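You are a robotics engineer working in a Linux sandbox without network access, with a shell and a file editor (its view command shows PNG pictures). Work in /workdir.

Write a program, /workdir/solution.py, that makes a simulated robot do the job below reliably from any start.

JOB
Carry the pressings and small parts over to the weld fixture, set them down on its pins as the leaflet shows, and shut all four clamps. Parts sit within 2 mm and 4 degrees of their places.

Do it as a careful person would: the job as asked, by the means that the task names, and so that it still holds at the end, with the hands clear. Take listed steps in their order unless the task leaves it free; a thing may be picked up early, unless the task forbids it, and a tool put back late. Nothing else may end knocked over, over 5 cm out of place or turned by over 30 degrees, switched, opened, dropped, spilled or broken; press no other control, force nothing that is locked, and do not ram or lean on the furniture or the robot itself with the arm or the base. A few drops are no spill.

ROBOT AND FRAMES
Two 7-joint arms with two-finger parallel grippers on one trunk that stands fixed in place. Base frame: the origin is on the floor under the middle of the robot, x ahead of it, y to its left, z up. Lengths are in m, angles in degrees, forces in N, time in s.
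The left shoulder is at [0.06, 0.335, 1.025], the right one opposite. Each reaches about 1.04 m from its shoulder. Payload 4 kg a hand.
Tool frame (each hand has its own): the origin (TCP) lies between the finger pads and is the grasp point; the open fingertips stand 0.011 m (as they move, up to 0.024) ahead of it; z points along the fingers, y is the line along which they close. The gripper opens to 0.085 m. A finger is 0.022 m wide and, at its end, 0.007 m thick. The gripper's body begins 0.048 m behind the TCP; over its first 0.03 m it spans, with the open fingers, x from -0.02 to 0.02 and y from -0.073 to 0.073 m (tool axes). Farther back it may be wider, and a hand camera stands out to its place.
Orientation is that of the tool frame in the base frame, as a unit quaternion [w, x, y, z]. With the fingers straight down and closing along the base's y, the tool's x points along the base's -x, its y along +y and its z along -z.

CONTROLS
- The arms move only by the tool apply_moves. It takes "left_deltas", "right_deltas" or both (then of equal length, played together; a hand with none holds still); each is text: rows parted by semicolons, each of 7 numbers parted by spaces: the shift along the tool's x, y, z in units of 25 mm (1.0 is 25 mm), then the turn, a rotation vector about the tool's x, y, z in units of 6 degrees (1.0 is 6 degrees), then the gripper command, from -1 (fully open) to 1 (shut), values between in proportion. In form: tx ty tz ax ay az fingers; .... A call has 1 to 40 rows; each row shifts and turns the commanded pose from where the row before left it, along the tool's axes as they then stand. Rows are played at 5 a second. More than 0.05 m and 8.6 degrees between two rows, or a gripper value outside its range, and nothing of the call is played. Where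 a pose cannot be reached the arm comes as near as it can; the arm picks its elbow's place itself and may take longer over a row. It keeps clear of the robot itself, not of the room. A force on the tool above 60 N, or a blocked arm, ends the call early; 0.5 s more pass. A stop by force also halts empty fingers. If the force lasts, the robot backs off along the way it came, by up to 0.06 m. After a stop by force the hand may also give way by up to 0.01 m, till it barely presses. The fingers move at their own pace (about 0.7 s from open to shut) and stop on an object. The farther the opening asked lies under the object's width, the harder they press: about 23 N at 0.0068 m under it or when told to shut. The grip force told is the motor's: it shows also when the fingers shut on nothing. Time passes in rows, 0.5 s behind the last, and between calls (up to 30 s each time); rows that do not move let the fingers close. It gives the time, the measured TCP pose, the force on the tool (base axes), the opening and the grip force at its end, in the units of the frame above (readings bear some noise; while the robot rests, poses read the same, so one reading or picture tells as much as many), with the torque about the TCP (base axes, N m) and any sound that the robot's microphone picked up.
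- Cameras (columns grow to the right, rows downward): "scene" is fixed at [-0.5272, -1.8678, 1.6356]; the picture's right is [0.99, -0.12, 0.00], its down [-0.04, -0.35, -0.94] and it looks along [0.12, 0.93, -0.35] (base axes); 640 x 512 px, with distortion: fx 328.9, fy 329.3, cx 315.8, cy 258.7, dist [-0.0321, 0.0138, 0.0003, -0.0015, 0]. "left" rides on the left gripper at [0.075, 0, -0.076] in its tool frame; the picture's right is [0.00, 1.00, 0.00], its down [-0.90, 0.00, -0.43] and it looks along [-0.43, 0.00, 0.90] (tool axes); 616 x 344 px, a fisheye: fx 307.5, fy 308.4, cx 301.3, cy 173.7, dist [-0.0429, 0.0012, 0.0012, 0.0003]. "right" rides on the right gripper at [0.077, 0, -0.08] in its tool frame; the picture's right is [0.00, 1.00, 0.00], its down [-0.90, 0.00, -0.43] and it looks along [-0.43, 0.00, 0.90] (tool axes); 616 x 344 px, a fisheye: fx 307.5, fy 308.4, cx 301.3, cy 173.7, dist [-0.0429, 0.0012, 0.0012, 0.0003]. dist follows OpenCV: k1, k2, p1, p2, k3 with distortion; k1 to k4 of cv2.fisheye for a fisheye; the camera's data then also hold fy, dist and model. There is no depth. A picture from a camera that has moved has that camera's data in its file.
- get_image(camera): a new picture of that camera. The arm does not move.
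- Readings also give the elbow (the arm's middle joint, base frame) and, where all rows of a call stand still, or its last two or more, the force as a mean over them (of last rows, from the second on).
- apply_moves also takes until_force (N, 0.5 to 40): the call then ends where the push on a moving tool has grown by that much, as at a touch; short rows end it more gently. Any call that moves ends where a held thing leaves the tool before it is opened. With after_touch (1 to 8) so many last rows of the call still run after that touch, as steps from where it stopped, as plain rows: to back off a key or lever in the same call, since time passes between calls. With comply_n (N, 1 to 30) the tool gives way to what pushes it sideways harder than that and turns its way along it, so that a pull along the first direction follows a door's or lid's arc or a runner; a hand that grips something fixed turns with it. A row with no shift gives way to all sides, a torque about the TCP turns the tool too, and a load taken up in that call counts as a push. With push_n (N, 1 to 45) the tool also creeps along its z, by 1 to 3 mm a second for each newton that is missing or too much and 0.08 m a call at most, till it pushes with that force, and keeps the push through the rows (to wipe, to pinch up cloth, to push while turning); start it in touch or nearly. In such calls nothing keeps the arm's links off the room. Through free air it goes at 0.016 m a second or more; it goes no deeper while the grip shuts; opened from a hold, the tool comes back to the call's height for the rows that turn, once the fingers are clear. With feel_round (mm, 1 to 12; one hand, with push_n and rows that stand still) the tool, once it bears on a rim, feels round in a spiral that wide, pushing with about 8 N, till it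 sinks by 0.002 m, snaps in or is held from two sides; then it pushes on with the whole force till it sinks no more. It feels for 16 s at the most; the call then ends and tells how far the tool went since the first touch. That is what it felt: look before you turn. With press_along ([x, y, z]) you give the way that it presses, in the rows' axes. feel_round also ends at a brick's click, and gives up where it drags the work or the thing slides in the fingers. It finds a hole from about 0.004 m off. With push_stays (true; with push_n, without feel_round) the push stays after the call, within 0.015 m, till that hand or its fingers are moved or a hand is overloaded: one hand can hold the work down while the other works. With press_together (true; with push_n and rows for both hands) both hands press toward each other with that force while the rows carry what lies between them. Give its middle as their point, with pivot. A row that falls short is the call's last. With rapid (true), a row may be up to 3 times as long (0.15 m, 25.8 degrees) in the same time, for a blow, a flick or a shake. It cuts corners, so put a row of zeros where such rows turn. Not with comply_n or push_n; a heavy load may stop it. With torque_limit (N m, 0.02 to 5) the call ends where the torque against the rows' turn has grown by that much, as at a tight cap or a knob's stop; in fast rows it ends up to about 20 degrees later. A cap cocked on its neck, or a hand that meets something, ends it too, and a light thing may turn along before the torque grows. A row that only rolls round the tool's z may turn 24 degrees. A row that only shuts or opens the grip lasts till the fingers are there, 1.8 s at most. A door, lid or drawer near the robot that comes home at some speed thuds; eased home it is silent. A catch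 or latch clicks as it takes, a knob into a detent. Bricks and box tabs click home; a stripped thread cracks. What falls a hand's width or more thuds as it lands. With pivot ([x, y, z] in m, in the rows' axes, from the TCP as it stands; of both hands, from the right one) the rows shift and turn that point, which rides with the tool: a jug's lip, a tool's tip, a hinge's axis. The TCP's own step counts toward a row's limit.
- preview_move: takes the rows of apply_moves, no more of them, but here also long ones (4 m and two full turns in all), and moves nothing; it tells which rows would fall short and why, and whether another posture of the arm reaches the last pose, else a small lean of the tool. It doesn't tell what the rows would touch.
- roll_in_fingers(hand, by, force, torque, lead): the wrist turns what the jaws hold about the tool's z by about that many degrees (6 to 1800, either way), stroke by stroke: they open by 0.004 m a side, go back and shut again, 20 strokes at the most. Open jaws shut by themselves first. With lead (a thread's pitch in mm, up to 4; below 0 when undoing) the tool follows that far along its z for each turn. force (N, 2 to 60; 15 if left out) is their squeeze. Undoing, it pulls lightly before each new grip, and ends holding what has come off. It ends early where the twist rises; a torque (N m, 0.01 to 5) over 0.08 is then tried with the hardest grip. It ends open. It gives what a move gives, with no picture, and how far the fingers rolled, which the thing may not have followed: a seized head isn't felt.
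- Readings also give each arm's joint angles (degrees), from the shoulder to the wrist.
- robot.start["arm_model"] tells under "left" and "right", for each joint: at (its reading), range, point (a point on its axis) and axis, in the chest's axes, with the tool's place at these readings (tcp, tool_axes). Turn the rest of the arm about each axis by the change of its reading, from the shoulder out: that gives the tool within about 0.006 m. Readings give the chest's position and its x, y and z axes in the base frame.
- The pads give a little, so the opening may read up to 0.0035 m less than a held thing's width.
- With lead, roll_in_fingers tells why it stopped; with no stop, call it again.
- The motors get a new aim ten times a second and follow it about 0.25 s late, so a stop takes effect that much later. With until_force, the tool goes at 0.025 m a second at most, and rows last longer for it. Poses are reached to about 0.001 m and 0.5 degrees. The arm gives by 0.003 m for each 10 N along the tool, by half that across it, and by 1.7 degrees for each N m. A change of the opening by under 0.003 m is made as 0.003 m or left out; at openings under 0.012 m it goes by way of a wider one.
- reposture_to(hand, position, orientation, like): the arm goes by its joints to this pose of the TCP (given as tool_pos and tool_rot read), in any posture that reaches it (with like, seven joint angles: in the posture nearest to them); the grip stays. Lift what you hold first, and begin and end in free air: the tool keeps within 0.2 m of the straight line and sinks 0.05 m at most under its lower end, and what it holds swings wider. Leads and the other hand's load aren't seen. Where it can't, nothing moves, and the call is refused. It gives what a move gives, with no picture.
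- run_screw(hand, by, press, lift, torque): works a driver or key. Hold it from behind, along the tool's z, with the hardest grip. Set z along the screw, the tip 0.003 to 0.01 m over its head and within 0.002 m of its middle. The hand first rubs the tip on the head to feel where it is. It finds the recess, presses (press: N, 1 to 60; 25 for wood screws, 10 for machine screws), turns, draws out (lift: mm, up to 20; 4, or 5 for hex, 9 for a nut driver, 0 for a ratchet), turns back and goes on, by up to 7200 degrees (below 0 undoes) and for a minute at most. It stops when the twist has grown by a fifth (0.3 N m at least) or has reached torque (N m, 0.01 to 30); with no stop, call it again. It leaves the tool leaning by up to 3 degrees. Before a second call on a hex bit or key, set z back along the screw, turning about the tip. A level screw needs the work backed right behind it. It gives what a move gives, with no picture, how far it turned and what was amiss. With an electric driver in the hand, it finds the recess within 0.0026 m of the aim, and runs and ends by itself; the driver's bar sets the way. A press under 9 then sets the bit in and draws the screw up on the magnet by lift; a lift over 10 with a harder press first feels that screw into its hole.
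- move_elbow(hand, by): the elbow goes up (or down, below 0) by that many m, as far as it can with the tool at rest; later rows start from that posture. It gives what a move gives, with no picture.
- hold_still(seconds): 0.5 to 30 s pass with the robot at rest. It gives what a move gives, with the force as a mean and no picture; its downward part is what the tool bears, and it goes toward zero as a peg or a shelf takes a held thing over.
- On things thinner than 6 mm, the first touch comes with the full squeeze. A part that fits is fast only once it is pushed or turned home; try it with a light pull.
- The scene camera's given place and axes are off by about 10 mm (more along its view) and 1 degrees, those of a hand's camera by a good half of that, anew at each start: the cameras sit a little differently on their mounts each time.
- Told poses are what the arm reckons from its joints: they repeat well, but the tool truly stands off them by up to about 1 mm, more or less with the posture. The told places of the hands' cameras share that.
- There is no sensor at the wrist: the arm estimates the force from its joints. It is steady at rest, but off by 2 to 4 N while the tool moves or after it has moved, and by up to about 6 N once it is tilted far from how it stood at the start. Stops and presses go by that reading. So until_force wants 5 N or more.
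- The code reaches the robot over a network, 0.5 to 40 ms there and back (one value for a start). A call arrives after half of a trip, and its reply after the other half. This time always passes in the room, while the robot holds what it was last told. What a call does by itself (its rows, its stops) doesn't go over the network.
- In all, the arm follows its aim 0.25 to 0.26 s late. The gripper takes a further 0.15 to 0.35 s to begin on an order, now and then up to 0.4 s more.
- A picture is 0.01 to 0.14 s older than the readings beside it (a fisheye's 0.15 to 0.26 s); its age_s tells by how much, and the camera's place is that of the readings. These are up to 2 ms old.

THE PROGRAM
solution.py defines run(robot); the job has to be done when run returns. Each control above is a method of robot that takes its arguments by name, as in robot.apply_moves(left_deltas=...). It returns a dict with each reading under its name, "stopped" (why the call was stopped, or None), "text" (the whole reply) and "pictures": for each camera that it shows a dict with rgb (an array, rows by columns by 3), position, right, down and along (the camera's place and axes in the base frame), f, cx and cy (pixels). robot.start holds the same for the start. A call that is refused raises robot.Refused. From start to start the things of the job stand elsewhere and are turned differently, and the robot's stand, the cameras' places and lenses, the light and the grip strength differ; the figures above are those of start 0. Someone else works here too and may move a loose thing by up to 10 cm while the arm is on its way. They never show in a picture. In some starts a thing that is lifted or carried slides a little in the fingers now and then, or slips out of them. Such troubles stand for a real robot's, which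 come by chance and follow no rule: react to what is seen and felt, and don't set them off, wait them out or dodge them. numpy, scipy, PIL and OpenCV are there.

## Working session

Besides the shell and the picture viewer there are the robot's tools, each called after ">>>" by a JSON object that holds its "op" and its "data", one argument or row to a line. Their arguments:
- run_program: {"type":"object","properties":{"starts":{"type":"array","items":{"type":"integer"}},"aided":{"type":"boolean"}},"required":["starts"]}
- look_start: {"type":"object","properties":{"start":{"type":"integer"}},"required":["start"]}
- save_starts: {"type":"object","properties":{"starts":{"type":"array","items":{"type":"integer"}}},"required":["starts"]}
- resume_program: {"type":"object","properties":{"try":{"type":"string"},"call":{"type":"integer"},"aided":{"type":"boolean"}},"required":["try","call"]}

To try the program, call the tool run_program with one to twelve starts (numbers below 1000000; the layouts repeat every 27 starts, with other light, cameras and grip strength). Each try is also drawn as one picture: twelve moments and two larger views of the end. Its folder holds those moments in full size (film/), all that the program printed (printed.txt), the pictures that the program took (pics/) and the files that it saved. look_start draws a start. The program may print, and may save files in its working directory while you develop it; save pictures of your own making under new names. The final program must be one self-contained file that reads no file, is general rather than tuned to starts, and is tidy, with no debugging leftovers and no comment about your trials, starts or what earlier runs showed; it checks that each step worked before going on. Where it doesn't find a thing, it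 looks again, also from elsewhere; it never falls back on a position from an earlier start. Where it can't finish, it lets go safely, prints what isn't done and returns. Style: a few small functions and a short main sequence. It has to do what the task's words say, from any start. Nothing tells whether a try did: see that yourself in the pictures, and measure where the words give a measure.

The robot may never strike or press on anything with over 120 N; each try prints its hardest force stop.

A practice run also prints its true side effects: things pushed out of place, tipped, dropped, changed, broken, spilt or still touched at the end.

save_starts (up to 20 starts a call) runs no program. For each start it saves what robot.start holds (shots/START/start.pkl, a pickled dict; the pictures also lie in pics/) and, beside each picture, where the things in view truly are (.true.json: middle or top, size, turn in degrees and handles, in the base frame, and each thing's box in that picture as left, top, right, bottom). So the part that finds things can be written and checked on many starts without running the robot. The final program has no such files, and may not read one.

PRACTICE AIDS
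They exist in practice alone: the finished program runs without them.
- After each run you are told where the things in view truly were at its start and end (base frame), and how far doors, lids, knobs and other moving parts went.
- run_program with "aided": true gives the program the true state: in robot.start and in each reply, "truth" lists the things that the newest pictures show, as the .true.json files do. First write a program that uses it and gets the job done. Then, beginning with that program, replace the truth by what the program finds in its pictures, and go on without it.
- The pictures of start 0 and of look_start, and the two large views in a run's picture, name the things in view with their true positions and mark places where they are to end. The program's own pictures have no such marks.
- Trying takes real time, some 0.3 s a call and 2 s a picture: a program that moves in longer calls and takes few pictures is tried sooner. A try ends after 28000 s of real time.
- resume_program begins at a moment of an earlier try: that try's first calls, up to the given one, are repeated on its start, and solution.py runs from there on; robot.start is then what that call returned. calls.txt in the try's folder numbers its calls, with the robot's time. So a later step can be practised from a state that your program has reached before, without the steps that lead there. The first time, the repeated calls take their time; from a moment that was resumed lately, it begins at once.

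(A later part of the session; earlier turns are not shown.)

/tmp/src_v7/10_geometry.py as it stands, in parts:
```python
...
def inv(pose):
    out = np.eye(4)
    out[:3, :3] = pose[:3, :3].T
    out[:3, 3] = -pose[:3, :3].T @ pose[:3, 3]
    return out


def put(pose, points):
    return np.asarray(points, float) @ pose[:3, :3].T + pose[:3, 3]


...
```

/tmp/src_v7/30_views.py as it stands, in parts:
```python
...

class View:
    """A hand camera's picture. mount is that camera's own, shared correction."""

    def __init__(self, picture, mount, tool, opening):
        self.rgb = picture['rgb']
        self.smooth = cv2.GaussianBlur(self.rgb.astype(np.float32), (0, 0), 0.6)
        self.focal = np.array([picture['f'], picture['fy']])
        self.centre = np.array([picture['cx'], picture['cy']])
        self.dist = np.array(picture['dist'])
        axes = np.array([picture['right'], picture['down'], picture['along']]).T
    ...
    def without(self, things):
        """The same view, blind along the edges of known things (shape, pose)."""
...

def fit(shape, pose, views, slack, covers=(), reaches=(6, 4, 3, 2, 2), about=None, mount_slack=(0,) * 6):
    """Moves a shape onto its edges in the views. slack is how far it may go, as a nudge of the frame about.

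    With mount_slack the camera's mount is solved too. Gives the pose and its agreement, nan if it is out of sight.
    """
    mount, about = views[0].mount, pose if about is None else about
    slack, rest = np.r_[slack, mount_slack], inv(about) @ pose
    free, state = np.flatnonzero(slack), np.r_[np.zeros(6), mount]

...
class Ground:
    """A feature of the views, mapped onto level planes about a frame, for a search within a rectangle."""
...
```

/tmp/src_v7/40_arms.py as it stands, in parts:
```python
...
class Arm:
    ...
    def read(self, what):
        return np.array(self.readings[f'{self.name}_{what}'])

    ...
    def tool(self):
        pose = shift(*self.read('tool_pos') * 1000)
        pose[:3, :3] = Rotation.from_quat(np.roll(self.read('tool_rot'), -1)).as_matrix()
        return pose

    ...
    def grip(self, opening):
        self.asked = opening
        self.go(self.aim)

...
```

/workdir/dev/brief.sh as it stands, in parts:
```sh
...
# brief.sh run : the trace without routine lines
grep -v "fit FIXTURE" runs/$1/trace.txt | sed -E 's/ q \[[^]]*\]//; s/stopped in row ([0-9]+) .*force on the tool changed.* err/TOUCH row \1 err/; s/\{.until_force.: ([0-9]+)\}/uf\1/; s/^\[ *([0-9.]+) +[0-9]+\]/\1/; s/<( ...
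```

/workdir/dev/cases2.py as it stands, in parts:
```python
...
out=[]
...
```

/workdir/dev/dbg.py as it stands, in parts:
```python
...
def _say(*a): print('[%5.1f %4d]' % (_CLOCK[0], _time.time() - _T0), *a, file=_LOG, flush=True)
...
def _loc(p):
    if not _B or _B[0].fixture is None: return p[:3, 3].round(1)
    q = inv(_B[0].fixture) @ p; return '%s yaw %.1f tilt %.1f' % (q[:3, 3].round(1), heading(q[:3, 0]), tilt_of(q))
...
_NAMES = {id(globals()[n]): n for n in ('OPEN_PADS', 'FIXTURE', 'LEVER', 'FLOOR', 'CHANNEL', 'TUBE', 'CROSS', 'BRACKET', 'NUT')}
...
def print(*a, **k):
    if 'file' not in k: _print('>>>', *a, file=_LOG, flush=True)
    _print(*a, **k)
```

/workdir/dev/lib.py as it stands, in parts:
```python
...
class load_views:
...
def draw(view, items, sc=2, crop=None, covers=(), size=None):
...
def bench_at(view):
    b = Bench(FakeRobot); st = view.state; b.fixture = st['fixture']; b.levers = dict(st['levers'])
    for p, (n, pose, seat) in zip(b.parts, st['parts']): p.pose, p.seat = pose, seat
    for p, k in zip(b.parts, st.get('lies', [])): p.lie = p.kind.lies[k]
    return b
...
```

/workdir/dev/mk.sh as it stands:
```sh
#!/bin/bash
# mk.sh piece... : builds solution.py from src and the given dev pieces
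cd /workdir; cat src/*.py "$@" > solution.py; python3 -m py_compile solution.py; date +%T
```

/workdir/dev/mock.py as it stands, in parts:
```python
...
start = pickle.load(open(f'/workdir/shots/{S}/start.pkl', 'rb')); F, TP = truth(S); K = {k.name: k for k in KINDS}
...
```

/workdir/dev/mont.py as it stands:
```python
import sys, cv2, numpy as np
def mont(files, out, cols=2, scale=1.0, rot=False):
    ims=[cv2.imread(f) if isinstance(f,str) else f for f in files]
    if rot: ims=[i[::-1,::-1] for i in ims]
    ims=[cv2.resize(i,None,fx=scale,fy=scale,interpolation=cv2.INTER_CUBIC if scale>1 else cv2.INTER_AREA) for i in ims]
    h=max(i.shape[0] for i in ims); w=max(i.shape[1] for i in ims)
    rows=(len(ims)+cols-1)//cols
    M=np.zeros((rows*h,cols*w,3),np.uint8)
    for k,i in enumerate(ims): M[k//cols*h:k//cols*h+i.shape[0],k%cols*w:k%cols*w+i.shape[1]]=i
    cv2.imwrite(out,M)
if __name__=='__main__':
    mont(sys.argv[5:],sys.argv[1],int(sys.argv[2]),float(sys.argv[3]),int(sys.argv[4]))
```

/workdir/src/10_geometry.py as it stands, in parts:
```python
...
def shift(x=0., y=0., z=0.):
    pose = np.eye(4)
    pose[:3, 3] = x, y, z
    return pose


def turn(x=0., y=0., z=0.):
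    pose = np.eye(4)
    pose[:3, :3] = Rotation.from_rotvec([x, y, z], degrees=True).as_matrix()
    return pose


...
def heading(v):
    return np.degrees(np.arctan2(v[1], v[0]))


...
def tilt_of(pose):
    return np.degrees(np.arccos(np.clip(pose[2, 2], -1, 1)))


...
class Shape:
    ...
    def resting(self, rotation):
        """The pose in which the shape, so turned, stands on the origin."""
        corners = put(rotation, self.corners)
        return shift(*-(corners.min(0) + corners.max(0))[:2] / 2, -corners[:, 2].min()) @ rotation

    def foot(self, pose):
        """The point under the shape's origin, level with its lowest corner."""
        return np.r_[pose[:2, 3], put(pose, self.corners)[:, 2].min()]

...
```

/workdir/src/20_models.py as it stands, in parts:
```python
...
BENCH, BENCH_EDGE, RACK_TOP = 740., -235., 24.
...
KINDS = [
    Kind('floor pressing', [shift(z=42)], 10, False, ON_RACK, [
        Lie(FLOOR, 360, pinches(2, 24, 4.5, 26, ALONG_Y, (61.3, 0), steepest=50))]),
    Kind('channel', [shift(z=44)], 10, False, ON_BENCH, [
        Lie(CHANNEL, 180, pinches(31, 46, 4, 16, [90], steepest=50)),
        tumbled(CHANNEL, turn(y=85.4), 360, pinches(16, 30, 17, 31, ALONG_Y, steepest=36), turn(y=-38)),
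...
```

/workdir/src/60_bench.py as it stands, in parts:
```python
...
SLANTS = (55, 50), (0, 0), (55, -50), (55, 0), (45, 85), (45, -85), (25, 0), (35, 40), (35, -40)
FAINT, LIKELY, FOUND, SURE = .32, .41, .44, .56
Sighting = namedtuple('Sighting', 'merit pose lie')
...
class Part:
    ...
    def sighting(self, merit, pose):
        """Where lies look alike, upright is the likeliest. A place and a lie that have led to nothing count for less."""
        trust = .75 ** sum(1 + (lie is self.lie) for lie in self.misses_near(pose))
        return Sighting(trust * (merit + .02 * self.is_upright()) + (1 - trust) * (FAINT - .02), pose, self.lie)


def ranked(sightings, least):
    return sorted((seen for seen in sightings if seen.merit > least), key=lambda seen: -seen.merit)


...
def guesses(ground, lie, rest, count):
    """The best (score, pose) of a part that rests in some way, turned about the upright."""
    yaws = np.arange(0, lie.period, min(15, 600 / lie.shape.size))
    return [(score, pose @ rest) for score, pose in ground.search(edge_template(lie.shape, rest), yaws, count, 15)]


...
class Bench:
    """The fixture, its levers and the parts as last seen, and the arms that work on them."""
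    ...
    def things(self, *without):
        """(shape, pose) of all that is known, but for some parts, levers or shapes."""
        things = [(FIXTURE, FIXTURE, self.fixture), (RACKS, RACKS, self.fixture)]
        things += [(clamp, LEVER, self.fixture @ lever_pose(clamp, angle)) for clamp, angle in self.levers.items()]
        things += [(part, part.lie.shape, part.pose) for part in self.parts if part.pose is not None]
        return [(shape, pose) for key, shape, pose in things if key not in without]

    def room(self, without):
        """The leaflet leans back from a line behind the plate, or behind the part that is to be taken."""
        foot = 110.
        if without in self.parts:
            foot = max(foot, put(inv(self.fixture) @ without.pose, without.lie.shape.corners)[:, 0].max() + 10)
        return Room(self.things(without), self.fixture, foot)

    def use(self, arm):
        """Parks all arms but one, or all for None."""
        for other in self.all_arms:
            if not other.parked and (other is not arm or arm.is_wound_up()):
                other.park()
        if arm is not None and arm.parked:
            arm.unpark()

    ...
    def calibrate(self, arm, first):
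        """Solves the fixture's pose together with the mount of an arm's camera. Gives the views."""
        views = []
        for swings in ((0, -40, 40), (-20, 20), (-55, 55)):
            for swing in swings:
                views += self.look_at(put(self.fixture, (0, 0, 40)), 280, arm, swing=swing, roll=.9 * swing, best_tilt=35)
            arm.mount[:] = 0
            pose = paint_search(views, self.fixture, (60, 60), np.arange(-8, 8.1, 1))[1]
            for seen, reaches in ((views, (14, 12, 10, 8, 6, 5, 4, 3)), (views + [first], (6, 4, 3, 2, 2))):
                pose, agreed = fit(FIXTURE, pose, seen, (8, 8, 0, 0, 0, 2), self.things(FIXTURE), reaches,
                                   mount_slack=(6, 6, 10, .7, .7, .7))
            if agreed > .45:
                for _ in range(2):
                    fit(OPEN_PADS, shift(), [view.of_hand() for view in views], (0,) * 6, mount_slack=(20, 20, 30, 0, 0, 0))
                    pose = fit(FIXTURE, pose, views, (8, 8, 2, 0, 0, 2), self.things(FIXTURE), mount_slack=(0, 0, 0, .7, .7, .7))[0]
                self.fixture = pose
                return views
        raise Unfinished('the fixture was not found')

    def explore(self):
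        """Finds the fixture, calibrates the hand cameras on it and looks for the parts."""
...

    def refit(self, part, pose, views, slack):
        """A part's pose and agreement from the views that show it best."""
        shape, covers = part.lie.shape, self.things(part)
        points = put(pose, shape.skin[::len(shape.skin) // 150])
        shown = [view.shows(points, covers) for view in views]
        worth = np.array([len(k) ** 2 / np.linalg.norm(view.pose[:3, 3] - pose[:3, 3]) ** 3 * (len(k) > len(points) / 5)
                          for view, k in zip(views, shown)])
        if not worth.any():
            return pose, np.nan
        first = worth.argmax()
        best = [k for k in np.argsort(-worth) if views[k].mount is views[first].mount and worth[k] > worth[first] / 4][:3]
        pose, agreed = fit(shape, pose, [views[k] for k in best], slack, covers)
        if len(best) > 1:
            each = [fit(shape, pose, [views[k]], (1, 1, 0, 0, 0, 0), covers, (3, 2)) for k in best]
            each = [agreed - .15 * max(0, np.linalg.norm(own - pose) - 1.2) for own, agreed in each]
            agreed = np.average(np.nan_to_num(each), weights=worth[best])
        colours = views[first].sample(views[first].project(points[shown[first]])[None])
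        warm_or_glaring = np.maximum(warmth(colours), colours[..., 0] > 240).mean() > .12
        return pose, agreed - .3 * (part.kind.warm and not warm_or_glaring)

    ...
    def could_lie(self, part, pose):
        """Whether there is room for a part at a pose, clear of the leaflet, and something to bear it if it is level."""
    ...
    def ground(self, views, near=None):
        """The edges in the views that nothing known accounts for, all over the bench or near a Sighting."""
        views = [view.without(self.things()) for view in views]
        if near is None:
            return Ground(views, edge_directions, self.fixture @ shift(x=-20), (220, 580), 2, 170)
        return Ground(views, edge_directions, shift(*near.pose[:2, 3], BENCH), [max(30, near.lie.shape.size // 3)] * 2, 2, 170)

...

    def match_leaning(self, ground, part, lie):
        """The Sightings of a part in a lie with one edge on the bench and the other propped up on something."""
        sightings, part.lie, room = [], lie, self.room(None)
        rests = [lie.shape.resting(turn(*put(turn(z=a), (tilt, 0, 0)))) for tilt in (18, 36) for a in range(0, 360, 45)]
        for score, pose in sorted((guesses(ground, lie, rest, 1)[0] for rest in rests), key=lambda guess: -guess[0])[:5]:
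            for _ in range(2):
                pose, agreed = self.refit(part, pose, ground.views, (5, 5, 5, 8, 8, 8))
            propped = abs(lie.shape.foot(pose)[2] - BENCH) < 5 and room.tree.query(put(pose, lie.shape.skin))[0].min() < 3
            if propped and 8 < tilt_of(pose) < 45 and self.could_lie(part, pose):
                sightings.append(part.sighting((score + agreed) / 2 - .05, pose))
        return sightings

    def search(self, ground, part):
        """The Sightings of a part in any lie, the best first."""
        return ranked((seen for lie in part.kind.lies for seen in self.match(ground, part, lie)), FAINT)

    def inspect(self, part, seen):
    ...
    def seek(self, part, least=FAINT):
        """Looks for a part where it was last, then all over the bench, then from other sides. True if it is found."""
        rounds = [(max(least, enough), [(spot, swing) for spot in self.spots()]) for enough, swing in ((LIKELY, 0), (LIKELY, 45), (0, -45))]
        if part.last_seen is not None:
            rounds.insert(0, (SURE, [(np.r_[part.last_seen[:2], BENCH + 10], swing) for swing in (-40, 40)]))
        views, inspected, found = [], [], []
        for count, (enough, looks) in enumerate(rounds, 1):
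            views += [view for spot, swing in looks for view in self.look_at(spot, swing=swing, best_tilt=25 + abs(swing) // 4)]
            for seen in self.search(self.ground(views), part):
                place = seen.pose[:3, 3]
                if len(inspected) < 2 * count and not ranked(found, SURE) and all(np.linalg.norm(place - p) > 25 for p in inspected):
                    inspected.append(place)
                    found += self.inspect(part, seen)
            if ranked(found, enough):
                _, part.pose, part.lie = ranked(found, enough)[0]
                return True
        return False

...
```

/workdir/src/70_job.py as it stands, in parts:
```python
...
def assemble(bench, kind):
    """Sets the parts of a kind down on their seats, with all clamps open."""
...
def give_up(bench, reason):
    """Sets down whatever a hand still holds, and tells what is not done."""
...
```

View /tmp/m.png

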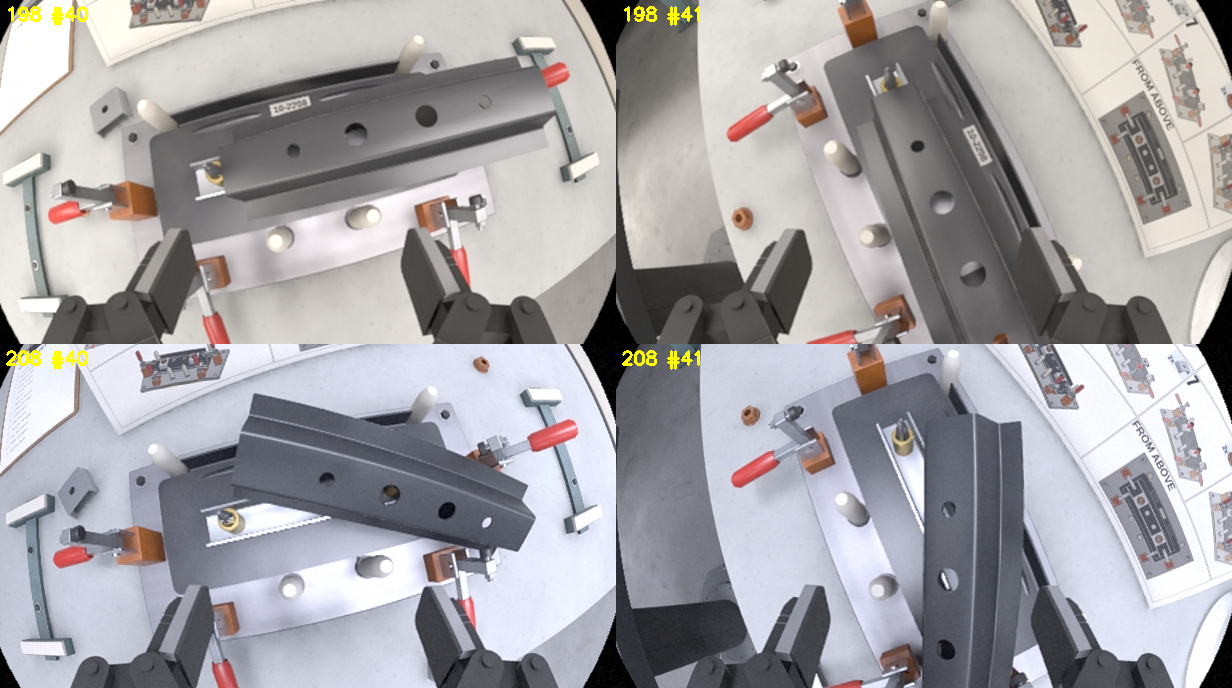

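```bash
cd /workdir; for r in 020_start135 026_start191 027_start206; do echo == $r; awk '/PLAN FLOOR/{n++} n>=1 && !/PLAN CHANNEL/ {print} /PLAN CHANNEL/{exit}' runs/$r/trace.txt | grep -vE "fit |look #|reposture|lever|close_in|look_at|inspect [0-9]|skim" | sed -E 's/ q \[.*//; s/\{.until_force.: ([0-9]+)\}/uf\1/; s/stopped in row ([0-9]+) \(\w+ hand\)://; s/; the .*err/ err/' | cut -c1-170 | head -22; done
```

```text
== 020_start135
[ 85.3  299] PLAN FLOOR [ -2.9 383.   23.4] yaw 90.1 tilt 0.0 cost 10.9 left w 2 tilt 44 twist -6 -76 to [ 0.  0. 42.] yaw 0.0 tilt 5.0 out [0. 0. 0.] [0. 0. 0.]
[109.4  332]   move pick_up<carry 10 uf10  err [ 0.4  0.3  0.8 -0.1  0.   0. ] F [ 1.6 -2.4  0.8] w 24.5 at [-13. 445.  53.]
[110.5  336]   move grip<pick_up 1   err [ 0.4  0.4  0.6 -0.2  0.   0.3] F [ 1.6 -2.4  1.1] w 2.1 at [-13. 445.  53.]
[113.0  341]   move pick_up<carry 9 uf20  err [ 0.4 -0.2  0.3 -0.1  0.   0. ] F [ 3.1 -1.7 -5.5] w 2.1 at [-14. 445.  98.]
[118.0  350]   move sweep<carry 20  FAIL  the held thing left the tool err [ 0.5  0.9 -0.2  0.1 -0.1  0.2] F [-0.7  1.1  0.5] w 0.0 at [ 56.   9. 208.]
[118.7  352]   move climb<put_back 1   err [ 0.   0.2 -0.   0.   0.   0. ] F [-1.1  0.7  0.3] w 0.0 at [ 55.   9. 208.]
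[118.7  352] SEEK floor pressing
[126.3  361]   move sweep<park 35   err [-2.1 -0.3 -0.1  0.1  0.1 -0.3] F [ 2.4 -0.7 -0.1] w 0.0 at [-440.  606.  319.]
[140.3  423]   match search<seek FLOOR 0.75 [-0.5 -0.1 39.4] yaw 0.3 tilt 0.5
[183.2  482]   match search<inspect FLOOR 0.79 [-0.1 -0.4 39.4] yaw 0.3 tilt 1.4
[183.2  482] SOUGHT floor pressing True FLOOR [-0.1 -0.4 39.4] yaw 0.3 tilt 1.4
== 026_start191
[ 86.8  212] PLAN FLOOR [  0.1 384.   23.7] yaw 90.0 tilt 0.0 cost 8.2 left w 2 tilt 44 twist -12 -80 to [ 0. -0. 42.] yaw -0.0 tilt 2.0 out [0. 0. 0.] [0. 0. 0.]
[114.8  239]   move pick_up<carry 10 uf10  err [-0.6  0.5 -0.4  0.3  0.3 -0.2] F [ 0.2 -0.5  0.5] w 24.0 at [-10. 444.  53.]
[116.1  242]   move grip<pick_up 1   err [-0.7  0.6 -0.4  0.2  0.2  0.1] F [ 0.1 -0.8  0.5] w 1.9 at [-10. 444.  53.]
[118.4  246]   move pick_up<carry 9 uf20  err [-0.  -0.8 -0.4  0.1  0.  -0.2] F [-0.3 -0.1 -5. ] w 1.9 at [-10. 445.  99.]
[123.1  253]   move sweep<carry 20   err [-0.1 -2.4 -0.2  0.8  0.4  0.1] F [ 0.5  0.4 -6.5] w 1.9 at [ 61.  10. 205.]
[123.1  258]   in hand [  2.5  -1.7 169.1] yaw 0.3 tilt 5.6 slid [ 0.  -1.  -0.5  0.7 -0.4 -0. ]
[125.6  260]   move lower<install 3   err [-0.3  0.3 -1.2 -0.2 -0.2 -0. ] F [-0.5 -0.8 -7.1] w 1.9 at [ 60.  12. 144.]
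[125.6  264]   in hand [ -0.4   2.1 111.9] yaw -0.1 tilt 2.5 slid [-0. -0.  0.  0.  0.  0.]
[127.5  265]   move climb<put_back 3  FAIL  the held thing left the tool err [-31.9   2.5  32.3  -0.2  -0.1  -0.1] F [-0.5  0.6 -0.5] w 0.0 at [ 59.  12. 159.]
[127.5  265] SEEK floor pressing
[134.4  273]   move sweep<park 31   err [-0.7 -0.3  0.6 -0.2  0.2 -0.1] F [0.7 0.2 0.8] w 0.0 at [-435.  559.  319.]
[147.9  303]   match search<seek FLOOR 0.64 [-0.7 -1.3 40.4] yaw -0.1 tilt 0.9
[157.7  312]   move inspect<seek 1   err [-1.1  0.2 -0.1 -0.   0.2 -0.1] F [ 1.1  2.6 -2.2] w 85.1 at [ -36. -189.  310.]
[167.2  325]   move inspect<seek 1   err [-0.2  0.6 -0.9  0.2  0.1 -0. ] F [0.9 3.5 1.6] w 85.1 at [-161.   77.  312.]
[173.0  332]   move inspect<seek 1   err [-0.3  0.6 -0.2 -0.1 -0.1  0.1] F [ 0.6  2.7 -1.4] w 85.1 at [-160.  -85.  311.]
[174.8  337]   match search<inspect FLOOR 0.60 [ 0.4 -0.7 37.8] yaw -0.1 tilt 3.4
[174.8  337] SOUGHT floor pressing True FLOOR [ 0.4 -0.7 37.8] yaw -0.1 tilt 3.4
[174.8  338] PLAN FLOOR [ 0.4 -0.7 37.8] yaw -0.1 tilt 3.4 cost 10.6 right w 2 tilt 36 twist 80 80 to [-0.  0. 42.] yaw -0.0 tilt 2.0 out [0. 0. 0.] [0. 0. 0.]
[189.3  355]   move pick_up<carry 16 uf10  err [-0.7  0.1 -0.3 -0.1 -0.2 -0.1] F [ 0.   3.  -2.8] w 23.7 at [ 59. -11.  71.]
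[190.4  357]   move grip<pick_up 1   err [-0.1  1.4 -1.  -0.   0.1  0.4] F [ 2.6  3.8 -0.6] w 1.9 at [ 61. -11.  72.]
[194.2  363]   move pick_up<carry 15 uf20  err [ 0.7  1.  -0.1  0.4  0.3  0.1] F [ 0.1  3.  -5.3] w 1.9 at [ 62. -10. 145.]
[196.3  368]   move sweep<carry 4   err [ 0.3  0.3 -0.5  0.2 -0.   0. ] F [ 1.3  2.1 -8.2] w 1.9 at [ 58.  -9. 207.]
== 027_start206
[ 67.9  181] PLAN FLOOR [ -0.5 382.9  23.6] yaw 90.0 tilt 0.0 cost 1.4 left w 2 tilt 20 twist -22 -68 to [ 0.  0. 42.] yaw 0.0 tilt 0.0 out [0. 0. 0.] [0. 0. 0.]
[ 93.7  209]   move pick_up<carry 10 uf10  err [ 0.2  0.6 -0.3 -0.  -0.  -0.2] F [-1.   0.2  0.1] w 23.7 at [ -6. 445.  55.]
[ 94.8  212]   move grip<pick_up 1   err [ 0.2  0.8 -0.4  0.   0.  -0.5] F [-0.2  0.2  0.4] w 1.6 at [ -6. 445.  55.]
[ 97.1  215]   move pick_up<carry 9 uf20  err [ 1.   0.4 -0.   0.3  0.  -0.2] F [-0.1 -0.4 -4.7] w 2.1 at [ -5. 445. 100.]
[101.8  222]   move sweep<carry 20   err [ 0.5 -1.1  0.9  0.1  0.4 -0.2] F [ 0.4 -0.2 -3.8] w 2.1 at [ 62.   5. 200.]
[101.8  228]   in hand [  2.8  -1.2 160.1] yaw 0.2 tilt 2.3 slid [ 2.2 -0.8 -9.1  1.1 -2.  -0. ]
[103.9  230]   move lower<install 2   err [ 2.4 -1.  -3.3  0.1  0.4  0.2] F [ 0.9 -1.2  1.4] w 2.1 at [ 62.   6. 153.]
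[103.9  234]   in hand [ -1.3   0.9 119.9] yaw -0.1 tilt 2.6 slid [-0. -0.  0. -0.  0.  0.]
[105.9  236]   move climb<put_back 2  FAIL  the held thing left the tool err [-13.   -0.4  32.    0.1  -0.2  -0. ] F [1.  0.7 1.2] w 0.0 at [ 60.   8. 166.]
[105.9  236] SEEK floor pressing
[112.3  256]   match search<seek FLOOR 0.63 [-0.6 -0.3 39.4] yaw -0.2 tilt 0.5
[126.5  269]   move inspect<seek 1   err [ 0.6  1.1 -0.5  0.3 -0.3  0.2] F [-0.7  0.7  1.4] w 85.1 at [-187.  137.  404.]
[138.0  284]   move inspect<seek 1   err [ 0.2 -0.6 -0.3 -0.1 -0.1 -0.3] F [-0.2 -1.7  0.6] w 85.1 at [-12.  16. 358.]
[142.6  292]   move inspect<seek 1   err [-0.1  0.2 -0.1 -0.2  0.  -0.1] F [ 0.5 -0.2  1.5] w 85.1 at [-72. -10. 347.]
[144.4  296]   match search<inspect FLOOR 0.67 [-0.7 -0.6 40.7] yaw -0.1 tilt 2.1
[144.4  296] SOUGHT floor pressing True FLOOR [-0.7 -0.6 40.7] yaw -0.1 tilt 2.1
```

```bash
cd /workdir; cat dev/exp_fall.py; cat dev/exp_lean.py | head -40; cat dev/brief.sh
```

```text
# ---- experiment: let some parts fall over the fixture, then let the program recover
_lower = lower; _rng = []
def lower(bench, part, plan):
    if not _rng: _rng.append(np.random.default_rng(int(abs(plan.start[1, 3]) * 1000)))
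    rng = _rng[0]; first = not hasattr(part, 'dropped'); part.dropped = True
    if len(part.kind.lies) < 2 or not first or rng.random() > .45: return _lower(bench, part, plan)
    a, b = put(inv(bench.fixture), plan.start[:3, 3]), put(inv(bench.fixture), plan.goal[:3, 3])
    for _ in range(99):
        s = rng.uniform(0, 1); q = a + s * (b - a)
        if -130 < q[0] and abs(q[1]) < 220: break
    goal = shift(*(put(bench.fixture, q) - put(bench.fixture, b))[:2]) @ plan.lower[3]
    if not plan.arm.reaches(goal, 5): goal = plan.lower[3]
    plan.arm.sweep(goal); plan.arm.grip(plan.hold.wide); plan.arm.grip(0)
    _say('DROP', part.kind.name, 'over', '%.0f,%.0f' % tuple(q[:2]))
_assemble = assemble
def assemble(bench, kind):
    try: _assemble(bench, kind)
    except Unfinished as e: print('GAVE UP', e)
ATTEMPTS = 6


# ---- experiment: leave small parts leaning on the plate's edge and inspect them
def run(robot):
    bench = Bench(robot); bench.explore(); rng = np.random.default_rng(int(abs(bench.parts[0].pose[1, 3]) * 1000))
    by = lambda n: [p for p in bench.parts if p.kind.name == n and p.pose is not None]
    spots = [((-101, 25), 180), ((-101, -30), 180), ((-101, 165), 180), ((-101, -165), 180), ((-55, 189), 90), ((-55, -189), -90), ((50, 189), 90), ((50, -189), -90)]
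    for part in by('seat bracket') + by('weld nut') + by('channel'):
        _NOW[0] = name = part.kind.name; room = bench.room(part); goals = []
        for (x, y), out in spots:
            for _ in range(10):
                d = rng.uniform(*{'weld nut': (1, 5), 'seat bracket': (1, 12), 'channel': (4, 60)}[name])
                pose = bench.fixture @ shift(x, y, 19) @ turn(z=out) @ shift(x=d) @ turn(z=rng.uniform(0, 360))
                if room.tree.query(put(pose, part.lie.shape.skin))[0].min() > 2 and put(inv(bench.fixture) @ pose, part.lie.shape.corners)[:, 0].min() > -225: goals.append((rng.uniform(0, 8), pose))
        cost, plan = plan_move(room, bench.arms, part, part.lie.holds, goals)
        if plan is None: continue
        carry(bench, part, plan, False); place = part.pose[:3, 3]; part.lose()
        if not bench.look_at(place, swing=-40): continue
        t = robot.get_image(camera=bench.nearest_arm(place).name).get('truth') or []; t = t['things'] if isinstance(t, dict) else t
        t = [x for x in t if _K.get(x['name']) == name]
        if not t: continue
        x = min(t, key=lambda x: np.linalg.norm(np.array(x['centre']) * 1000 - place)); _say('SEEK', name); _say('LEANS', x); bench.look_at(place, swing=40)
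        pose = shift(*np.array(x['centre'][:2]) * 1000 + rng.normal(0, 2, 2), BENCH) @ turn(z=(x.get('yaw') or 0) + 90)
        bench.inspect(part, Sighting(.5, pose, part.kind.lies[0])); part.lie, part.pose = part.kind.lies[0], shift(z=4) @ pose
    bench.use(None)
#!/bin/bash
# brief.sh run : the trace without routine lines
grep -v "fit FIXTURE" runs/$1/trace.txt | sed -E 's/ q \[[^]]*\]//; s/stopped in row ([0-9]+) .*force on the tool changed.* err/TOUCH row \1 err/; s/\{.until_force.: ([0-9]+)\}/uf\1/; s/^\[ *([0-9.]+) +[0-9]+\]/\1/; s/<(carry|assemble|run)//; s/  +/ /g; s/\[ /[/g; s/ \]/]/g'
```

```bash
cd /workdir; cat > dev/t39.py <<'EOF'
import sys; sys.path.insert(0,'dev')
from lib import *
ims=[]
for run in sys.argv[1:]:
    V=load_views(run); b=bench_at(V[41]); part=[p for p in b.parts if p.kind.name=='cross member'][0]; views=V[40:42]; lie=part.lie
    t=time.time(); ground=Ground([v.without(b.things()) for v in views],edge_directions,b.fixture,(100,200),2,170)
    rests=[shift(z=z)@turn(*tl) for z in (50,70,90) for tl in ((0,0),(14,0),(-14,0),(0,14),(0,-14))]
    G=sorted((g for rest in rests for g in guesses(ground,lie,rest,2)),key=lambda g:-g[0]); print(run,time.time()-t)
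    R=[]
    for score,pose in G[:10]:
        p0=inv(b.fixture)@pose; t=time.time()
        for reaches in ((16,12,10,8,6,4),(8,6,4,3,2)):
            pose,q=fit(lie.shape,pose,views,(10,10,15,10,10,8),b.things(part),reaches)
        p=inv(b.fixture)@pose; pose,q2=b.refit(part,pose,views,(5,5,8,5,5,5)); R.append((q2,pose))
        print('%.2f'%score,p0[:3,3].round(),p0[2,:2],'->',p[:3,3].round(),p[2,:2],'yaw %.0f q %.2f %.2f  %.1fs'%(heading(p[:3,0]),q,q2,time.time()-t))
    ims.append(np.hstack([draw(v,[(lie.shape,max(R,key=lambda r:r[0])[1])],sc=1) for v in views]))
cv2.imwrite('/tmp/m.png',np.vstack(ims))
EOF
python3 dev/t39.py 027_start198 027_start208
```

```text
027_start198 4.451823472976685
0.42 [ -10. -106.   90.] [0. 0.] -> [ -11. -116.   96.] [-0.01  0.28] yaw 177 q 0.22 0.27  0.3s
0.41 [ -6. -20.  70.] [0. 0.] -> [ -7. -19.  85.] [-0.04  0.07] yaw 178 q 0.21 0.19  0.5s
0.40 [ -8. -62.  90.] [0. 0.] -> [ -8. -69.  81.] [-0.  -0.3] yaw -3 q 0.67 0.67  0.5s
0.39 [ -8. -62.  70.] [0. 0.] -> [ -8. -69.  81.] [0.  0.3] yaw 177 q 0.67 0.67  0.5s
0.38 [ -4. -14.  50.] [0. 0.] -> [ -6. -16.  77.] [-0.03  0.16] yaw 178 q 0.22 0.28  0.6s
0.37 [ -6. -30.  90.] [0.   0.24] -> [ -6. -29.  98.] [0.01 0.05] yaw -3 q 0.08 0.10  0.6s
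0.37 [ -4. -30.  90.] [ 0.   -0.24] -> [ -6. -36.  99.] [-0.01 -0.04] yaw 177 q 0.16 0.17  0.5s
0.36 [-10. -16.  50.] [-0.24  0.  ] -> [ -6. -16.  77.] [ 0.03 -0.16] yaw -2 q 0.22 0.28  0.6s
0.36 [-10. -22.  70.] [-0.24  0.  ] -> [ -7. -19.  85.] [ 0.04 -0.07] yaw -2 q 0.21 0.20  0.6s
0.36 [ -6. -42.  90.] [-0.24  0.  ] -> [ -8. -35.  98.] [-0.11 -0.05] yaw 178 q 0.13 0.17  0.5s
027_start208 5.450281858444214
0.38 [-22. -76.  50.] [0. 0.] -> [-18. -77.  50.] [-0.18 -0.16] yaw 154 q 0.19 0.18  0.5s
0.37 [-26. -70.  70.] [0. 0.] -> [-24. -65.  72.] [-0.07 -0.2 ] yaw 156 q 0.36 0.29  0.5s
0.34 [-18. -78.  50.] [-0.24  0.  ] -> [-22. -67.  69.] [-0.12 -0.19] yaw 155 q 0.39 0.38  0.5s
0.33 [ -4. -68.  70.] [-0.24  0.  ] -> [  1. -72.  51.] [-0.22 -0.18] yaw 154 q 0.09 0.19  0.5s
0.32 [-16. -56.  70.] [-0.24  0.  ] -> [-24. -60.  81.] [-0.1  -0.19] yaw 155 q 0.17 0.19  0.5s
0.32 [ -6. -50.  90.] [-0.24  0.  ] -> [ -7. -59.  86.] [-0.31 -0.18] yaw 153 q 0.12 0.16  0.5s
0.32 [ -4. -30.  70.] [0. 0.] -> [ -4. -27.  69.] [-0.06 -0.  ] yaw 153 q 0.16 0.15  0.6s
0.31 [-30. -74.  50.] [0.24 0.  ] -> [-23. -70.  65.] [-0.05 -0.1 ] yaw 154 q 0.23 0.27  0.5s
0.31 [-22. -64.  70.] [ 0.   -0.24] -> [-24. -64.  75.] [-0.1  -0.22] yaw 156 q 0.27 0.22  0.5s
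0.31 [-16. -70.  90.] [-0.24  0.  ] -> [-14. -74.  82.] [-0.31 -0.19] yaw 153 q 0.19 0.22  0.5s
```

View /tmp/m.png

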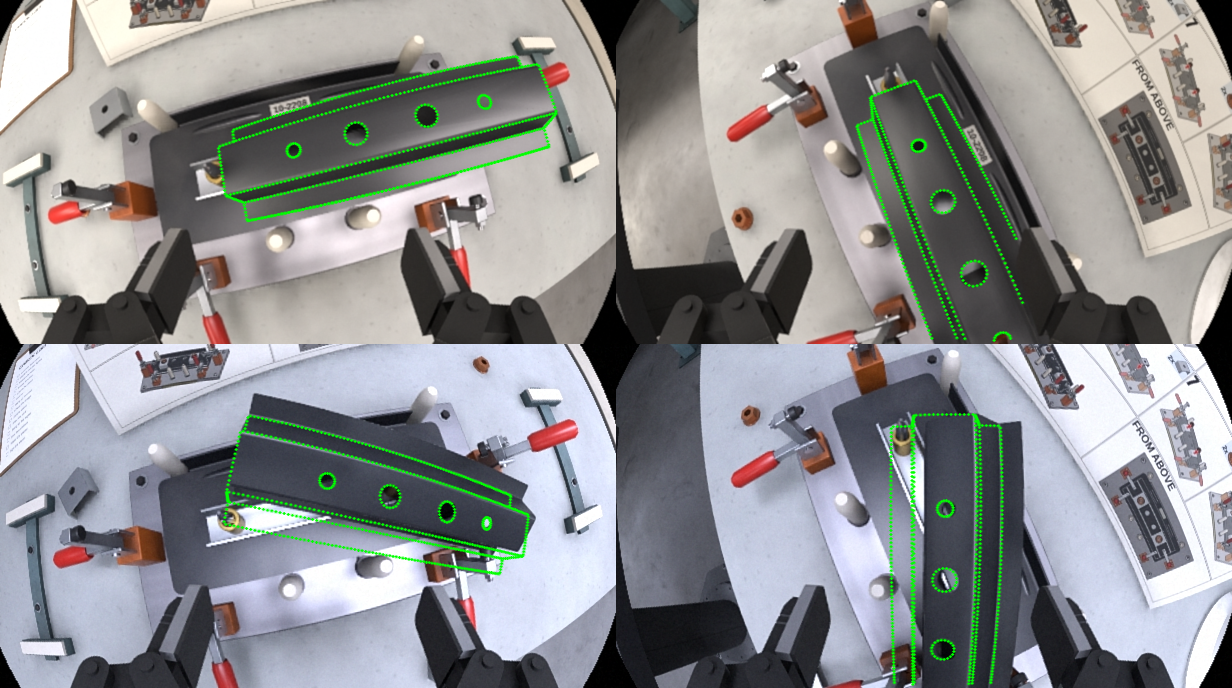

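```bash
cd /workdir; python3 - <<'EOF'
def sub(f,a,b):
    s=open(f).read(); assert s.count(a)==1,(f,a,s.count(a)); open(f,'w').write(s.replace(a,b))
s=open('src/60_bench.py').read()
a=s.index('    def match_leaning'); b=s.index('    def search(self, ground, part)')
s=s[:a]+'''    def match_leaning(self, ground, part, lie):
        """The Sightings of a part that is propped up on something: from the bench or, if it is long, from higher up."""
        sightings, part.lie, room, long = [], lie, self.room(None), lie.shape.size > 100
        tilts = [(x, y) for x in ((0, 14, -14) if long else LEANS) for y in LEANS if np.hypot(x, y) < 45]
        rests = [shift(z=z) @ lie.shape.resting(turn(*tilt)) for tilt in tilts for z in range(0, 1 + 88 * long, 22)]
        found = sorted((guesses(ground, lie, rest, 1)[0] for rest in rests if rest[2, 3] < 115), key=lambda guess: -guess[0])
        for score, pose in found[:5 + 5 * long]:
            for reaches in ((12, 10, 8, 6, 4) if long else REACHES, REACHES):
                pose, agreed = self.refit(part, pose, ground.views, (5, 5, 5, 8, 8, 8), reaches)
            height = lie.shape.foot(pose)[2] - BENCH
            propped = -5 < height < 5 + 100 * long and room.tree.query(put(pose, lie.shape.skin))[0].min() < 3
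            if propped and 8 * (not long) < tilt_of(pose) < 45 and self.could_lie(part, pose):
                sightings.append(part.sighting((score + agreed) / 2 - .05, pose))
        return sightings

'''+s[b:]
open('src/60_bench.py','w').write(s)
sub('src/60_bench.py',"def refit(self, part, pose, views, slack):","def refit(self, part, pose, views, slack, reaches=REACHES):")
sub('src/60_bench.py',"[views[k] for k in best], slack, covers)","[views[k] for k in best], slack, covers, reaches)")
sub('src/60_bench.py',"FAINT, LIKELY, FOUND","LEANS = 0, 18, -18, 36, -36\nFAINT, LIKELY, FOUND")
sub('src/60_bench.py',"near.lie.shape.size // 3","near.lie.shape.size // 2")
sub('src/60_bench.py',"(views + [first], (6, 4, 3, 2, 2))","(views + [first], REACHES)")
sub('src/30_views.py',"reaches=(6, 4, 3, 2, 2), about","reaches=REACHES, about")
sub('src/30_views.py',"\nclass View:","\nREACHES = 6, 4, 3, 2, 2\n\n\nclass View:")
sub('src/60_bench.py','''        if part.last_seen is not None:
            rounds.insert(0, (SURE, [(np.r_[part.last_seen[:2], BENCH + 10], swing) for swing in (-40, 40)]))
        views, inspected, found = [], [], []
''','''        views, inspected, found, hunches = [], [], [], []
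        if part.last_seen is not None:
            rounds.insert(0, (SURE, [(np.r_[part.last_seen[:2], BENCH + 10], swing) for swing in (-40, 40)]))
            hunches = [Sighting(0, shift(*part.last_seen[:2], BENCH + 60), part.lie)] * int(part.lie.shape.size > 100)
''')
sub('src/60_bench.py',"for seen in self.search(self.ground(views), part):","for seen in self.search(self.ground(views), part) + hunches:")
EOF
cat > dev/t39.py <<'EOF'
import sys; sys.path.insert(0,'dev')
from lib import *
ims=[]
for run in sys.argv[1:]:
    V=load_views(run); b=bench_at(V[41]); part=[p for p in b.parts if p.kind.name=='cross member'][0]; views=V[40:42]; lie=part.lie
    t=time.time(); ground=b.ground(views,Sighting(0,b.fixture,lie))
    S=ranked(b.match_leaning(ground,part,lie),0); print(run,time.time()-t)
    for s in S: p=inv(b.fixture)@s.pose; print('%.2f'%s.merit,p[:3,3].round(),p[2,:2],round(heading(p[:3,0])))
    ims.append(np.hstack([draw(v,[(lie.shape,S[0].pose)],sc=1) for v in views]))
cv2.imwrite('/tmp/m.png',np.vstack(ims))
EOF
python3 dev/t39.py 027_start198 027_start208
```

```text
027_start198 27.924020528793335
0.31 [-11. -71. 131.] [ 0.65 -0.02] 180
0.31 [ 10. -70.  73.] [ 0.29 -0.01] 176
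0.31 [  6. -59.  88.] [-0.58 -0.12] 171
0.30 [  6. -67. 102.] [ 0.35 -0.13] 179
0.30 [-11. -70. 131.] [-0.65  0.01] -1
0.30 [  3. -67.  79.] [0.55 0.18] 168
0.28 [  6. -56. 109.] [ 0.49 -0.  ] 174
0.27 [  -6. -106.  111.] [-0.54  0.2 ] 8
027_start208 23.67864680290222
0.67 [ -8. -75.  73.] [-0.6  -0.17] 148
0.59 [ -8. -75.  73.] [-0.6  -0.17] 148
0.59 [ -8. -75.  73.] [-0.6  -0.17] 148
0.57 [ -8. -75.  73.] [-0.6  -0.17] 148
0.32 [ 12. -30.  80.] [-0.59 -0.19] 148
0.29 [-13. -81.  53.] [-0.47 -0.01] 156
0.29 [ 11. -41.  81.] [ 0.36 -0.18] 160
0.28 [ -9. -65.  44.] [0.69 0.01] 156
```

```bash
cd /workdir; cat > dev/t40.py <<'EOF'
import sys; sys.path.insert(0,'dev')
from lib import *
for run in sys.argv[1:]:
    V=load_views(run); b=bench_at(V[41]); part=[p for p in b.parts if p.kind.name=='cross member'][0]; views=V[40:42]; lie=part.lie; long=True
    ground=b.ground(views,Sighting(0,b.fixture,lie))
    tilts = [(x, y) for x in ((0, 14, -14) if long else LEANS) for y in LEANS if np.hypot(x, y) < 45]
    rests = [shift(z=z) @ lie.shape.resting(turn(*tilt)) for tilt in tilts for z in range(0, 1 + 88 * long, 22)]
    found = sorted((guesses(ground, lie, rest, 1)[0] for rest in rests if rest[2, 3] < 115), key=lambda guess: -guess[0])
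    for name,RR in (('narrow',((12,10,8,6,4),REACHES)),('wide',((18,15,12,10,8,6,4),REACHES))):
        t=time.time(); out=[]
        for k,(score,pose) in enumerate(found):
            for reaches in RR: pose,q=b.refit(part,pose,ground.views,(5,5,5,8,8,8) if name=='narrow' else (10,10,15,10,10,10),reaches)
            if q>.45: out.append('%d:%.2f/%.2f'%(k,score,q))
        print(run,name,len(found),'%.0fs'%(time.time()-t),*out)
EOF
(python3 dev/t40.py 027_start198 & python3 dev/t40.py 027_start208; wait)
```

```text
027_start208 narrow 61 16s 0:0.65/0.75 1:0.48/0.76 2:0.48/0.75 7:0.46/0.75 19:0.37/0.75 28:0.33/0.75
027_start208 wide 61 19s 0:0.65/0.75 1:0.48/0.75 2:0.48/0.75 7:0.46/0.75 14:0.40/0.75 19:0.37/0.75 28:0.33/0.75
027_start198 narrow 61 17s 21:0.41/0.66 30:0.36/0.66
027_start198 wide 61 19s 21:0.41/0.66 30:0.36/0.66
```

```bash
cd /workdir; sed -i 's/for score, pose in found\[:5 + 5 \* long\]:/for score, pose in found if long else found[:5]:/' src/60_bench.py; cat > dev/exp_long.py <<'EOF'


# ---- experiment: let the long parts fall on their way over the fixture, then let the program recover
_skim2 = skim; _rng = []; _DROP = []
def skim(room, part, plan):
    way = _skim2(room, part, plan)
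    if not _rng: _rng.append(np.random.default_rng(int(abs(plan.start[1, 3]) * 1000)))
    if not hasattr(part, 'dropped'):
        part.dropped = True; held = inv(plan.lift[0]) @ plan.start
        ks = [k for k, p in enumerate(way) if 15 < np.linalg.norm(put(room.local, (p @ held)[:3, 3])[:2]) < 250]
        _DROP[:] = [(way, _rng[0].choice(ks), plan, part)]
    return way
_sweep = Arm.sweep
def _dsweep(self, goal, way=None):
    if _DROP and way is _DROP[0][0]:
        way, k, plan, part = _DROP.pop(); _sweep(self, way[k], way[:k + 1]); self.grip(plan.hold.wide); self.grip(0)
        _say('DROP', part.kind.name, 'over', '%.0f,%.0f' % tuple(put(inv(_B[0].fixture), self.tool[:3, 3])[:2])); return False
    return _sweep(self, goal, way)
Arm.sweep = _dsweep
ATTEMPTS = 5
def run(robot):
    bench = Bench(robot)
    try:
        bench.explore()
        for kind in KINDS[0], KINDS[1], KINDS[3]:
            assemble(bench, kind)
    except (Unfinished, robot.Refused) as reason:
        give_up(bench, reason)
    bench.use(None)
EOF
cat >> dev/dbg.py <<'EOF'
_leaning = Bench.match_leaning
def _dleaning(self, ground, part, lie):
    out = _leaning(self, ground, part, lie); seen = (ranked(out, 0) or [None])[0]
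    if seen: _say('  match search<inspect', _NAMES[id(lie.shape)] + '~', '%.2f' % seen.merit, _loc(seen.pose))
    return out
Bench.match_leaning = _dleaning
EOF
(timeout 550 python3 dev/mock.py 5 | tail -3 & timeout 550 python3 dev/mock.py 17 | tail -3; wait); grep -A0 "skim" runs/mock5/trace.txt runs/mock17/trace.txt | cut -c1-260
```

```text
MOCK 17 clock 267 bad [] levers [0. 0. 0. 0.] unused faults []
MOCK 5 clock 370 bad [] levers [0. 0. 0. 0.] unused faults []
runs/mock5/trace.txt:[ 54.6   24]   skim 0,384:74 -2,358:114 -3,332:130 -5,307:170 -6,283:185 -8,259:193 -9,235:193 -10,212:193 -11,190:192 -11,167:176 -11,145:176 -11,124:176 -10,103:175 -9,82:183 -8,61:183 -6,41:191 -3,20:190 -0,0:166
--
runs/mock5/trace.txt:[ 74.7   29]   skim -165,-346:82 -153,-321:90 -141,-296:90 -130,-272:90 -118,-247:154 -106,-222:154 -94,-198:154 -83,-173:154 -71,-148:154 -59,-123:170 -47,-99:186 -35,-74:186 -24,-49:186 -12,-25:186 -0,0:130
--
runs/mock5/trace.txt:[ 93.8   32]   skim -202,317:42 -186,298:42 -171,279:42 -155,260:42 -140,241:42 -124,222:42 -109,203:42 -93,184:66 -78,165:106 -62,146:138 -47,127:138 -31,108:138 -16,89:122 0,70:122
--
runs/mock5/trace.txt:[111.9   38]   skim -137,-63:42 -128,-64:42 -118,-64:42 -109,-65:42 -100,-66:50 -90,-67:58 -81,-67:82 -72,-68:90 -62,-68:90 -53,-68:90 -44,-69:82 -35,-69:114 -26,-69:122 -17,-70:122 -9,-70:122 -0,-70:122
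--
runs/mock5/trace.txt:[148.8   41]   skim -0,-385:66 -1,-361:66 -1,-338:98 -1,-314:114 -1,-290:121 -2,-266:177 -2,-243:177 -2,-219:177 -2,-195:177 -2,-171:176 -1,-147:176 -1,-122:176 -1,-98:184 -1,-74:184 -0,-49:191 -0,-25:191 -0,-0:183
--
runs/mock5/trace.txt:[179.3   47]   skim -149,245:42 -137,232:42 -126,218:42 -114,205:42 -103,191:42 -91,178:130 -80,164:146 -68,151:146 -57,137:146 -46,124:146 -34,110:146 -23,97:146 -11,83:138 -0,70:113
--
runs/mock5/trace.txt:[208.8   50]   skim 26,-284:114 24,-265:115 21,-245:172 19,-226:173 17,-206:174 14,-187:174 12,-167:175 10,-148:176 7,-128:169 5,-109:170 2,-89:115 -0,-70:115
--
runs/mock5/trace.txt:[224.9   53]   skim -176,43:42 -151,47:42 -126,51:42 -101,55:106 -75,58:106 -50,62:114 -25,66:122 -0,70:122
--
runs/mock5/trace.txt:[240.0   56]   skim -85,-234:42 -73,-211:42 -61,-187:58 -49,-164:106 -36,-140:114 -24,-117:114 -12,-93:122 0,-70:122
--
runs/mock17/trace.txt:[ 36.9   20]   skim 1,384:74 -1,358:106 -2,333:130 -4,307:170 -6,283:186 -7,259:194 -8,235:194 -10,212:194 -11,190:186 -11,167:178 -11,145:178 -11,124:178 -10,102:178 -9,82:186 -8,61:194 -6,41:194 -3,20:194 0,-0:194
--
runs/mock17/trace.txt:[ 56.6   22]   skim -174,-302:66 -162,-280:82 -149,-259:82 -137,-237:154 -124,-216:154 -112,-194:154 -99,-172:154 -87,-151:154 -75,-129:146 -62,-108:146 -50,-86:178 -37,-65:178 -25,-43:178 -12,-22:178 0,-0:130
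--
runs/mock17/trace.txt:[ 76.3   25]   skim -65,477:42 -62,455:42 -58,434:42 -55,412:42 -51,391:42 -48,370:42 -44,348:42 -41,327:42 -38,305:42 -34,284:90 -31,263:106 -27,241:106 -24,220:170 -20,198:170 -17,177:170 -14,156:170 -10,134:170 -7,113:170 -3,91:122 -0,
--
runs/mock17/trace.txt:[ 96.8   30]   skim -166,311:42 -157,292:42 -149,273:42 -140,253:42 -132,234:50 -124,215:50 -115,196:50 -107,177:42 -98,158:138 -90,139:146 -82,120:146 -73,100:146 -65,81:146 -57,63:146 -49,44:106 -41,25:106 -32,6:106 -24,-13:82 -16,-32:1
--
runs/mock17/trace.txt:[116.1   33]   skim -0,-385:63 -0,-364:63 -1,-343:64 -1,-321:112 -1,-300:112 -1,-279:169 -1,-257:177 -1,-236:177 -1,-214:178 -1,-193:178 -1,-171:178 -1,-150:177 -1,-128:185 -1,-107:185 -1,-85:192 -1,-64:192 -0,-43:192 -0,-21:191 -0,0:191
--
runs/mock17/trace.txt:[134.4   37]   skim 27,292:114 24,264:115 21,237:173 17,209:174 14,181:175 10,153:176 7,126:177 3,98:170 -0,70:107
--
runs/mock17/trace.txt:[155.3   40]   skim -45,-254:114 -41,-239:138 -38,-223:170 -34,-208:170 -30,-193:170 -26,-178:170 -22,-162:170 -19,-147:170 -15,-132:170 -11,-116:162 -7,-101:114 -4,-85:114 -0,-70:114
--
runs/mock17/trace.txt:[171.4   42]   skim -158,21:42 -138,27:50 -118,33:82 -99,39:106 -79,45:106 -59,51:106 -39,58:122 -20,64:122 -0,70:122
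--
runs/mock17/trace.txt:[189.1   45]   skim -199,-447:42 -188,-426:42 -177,-405:42 -166,-384:42 -155,-363:42 -144,-342:42 -133,-321:42 -122,-300:42 -110,-279:42 -99,-258:42 -88,-238:42 -77,-217:42 -66,-196:50 -55,-175:82 -44,-154:98 -33,-133:98 -22,-112:114 -11,
```

```bash
cd /workdir; dev/mk.sh dev/dbg.py dev/exp_long.py
```

```text
19:33:10
```

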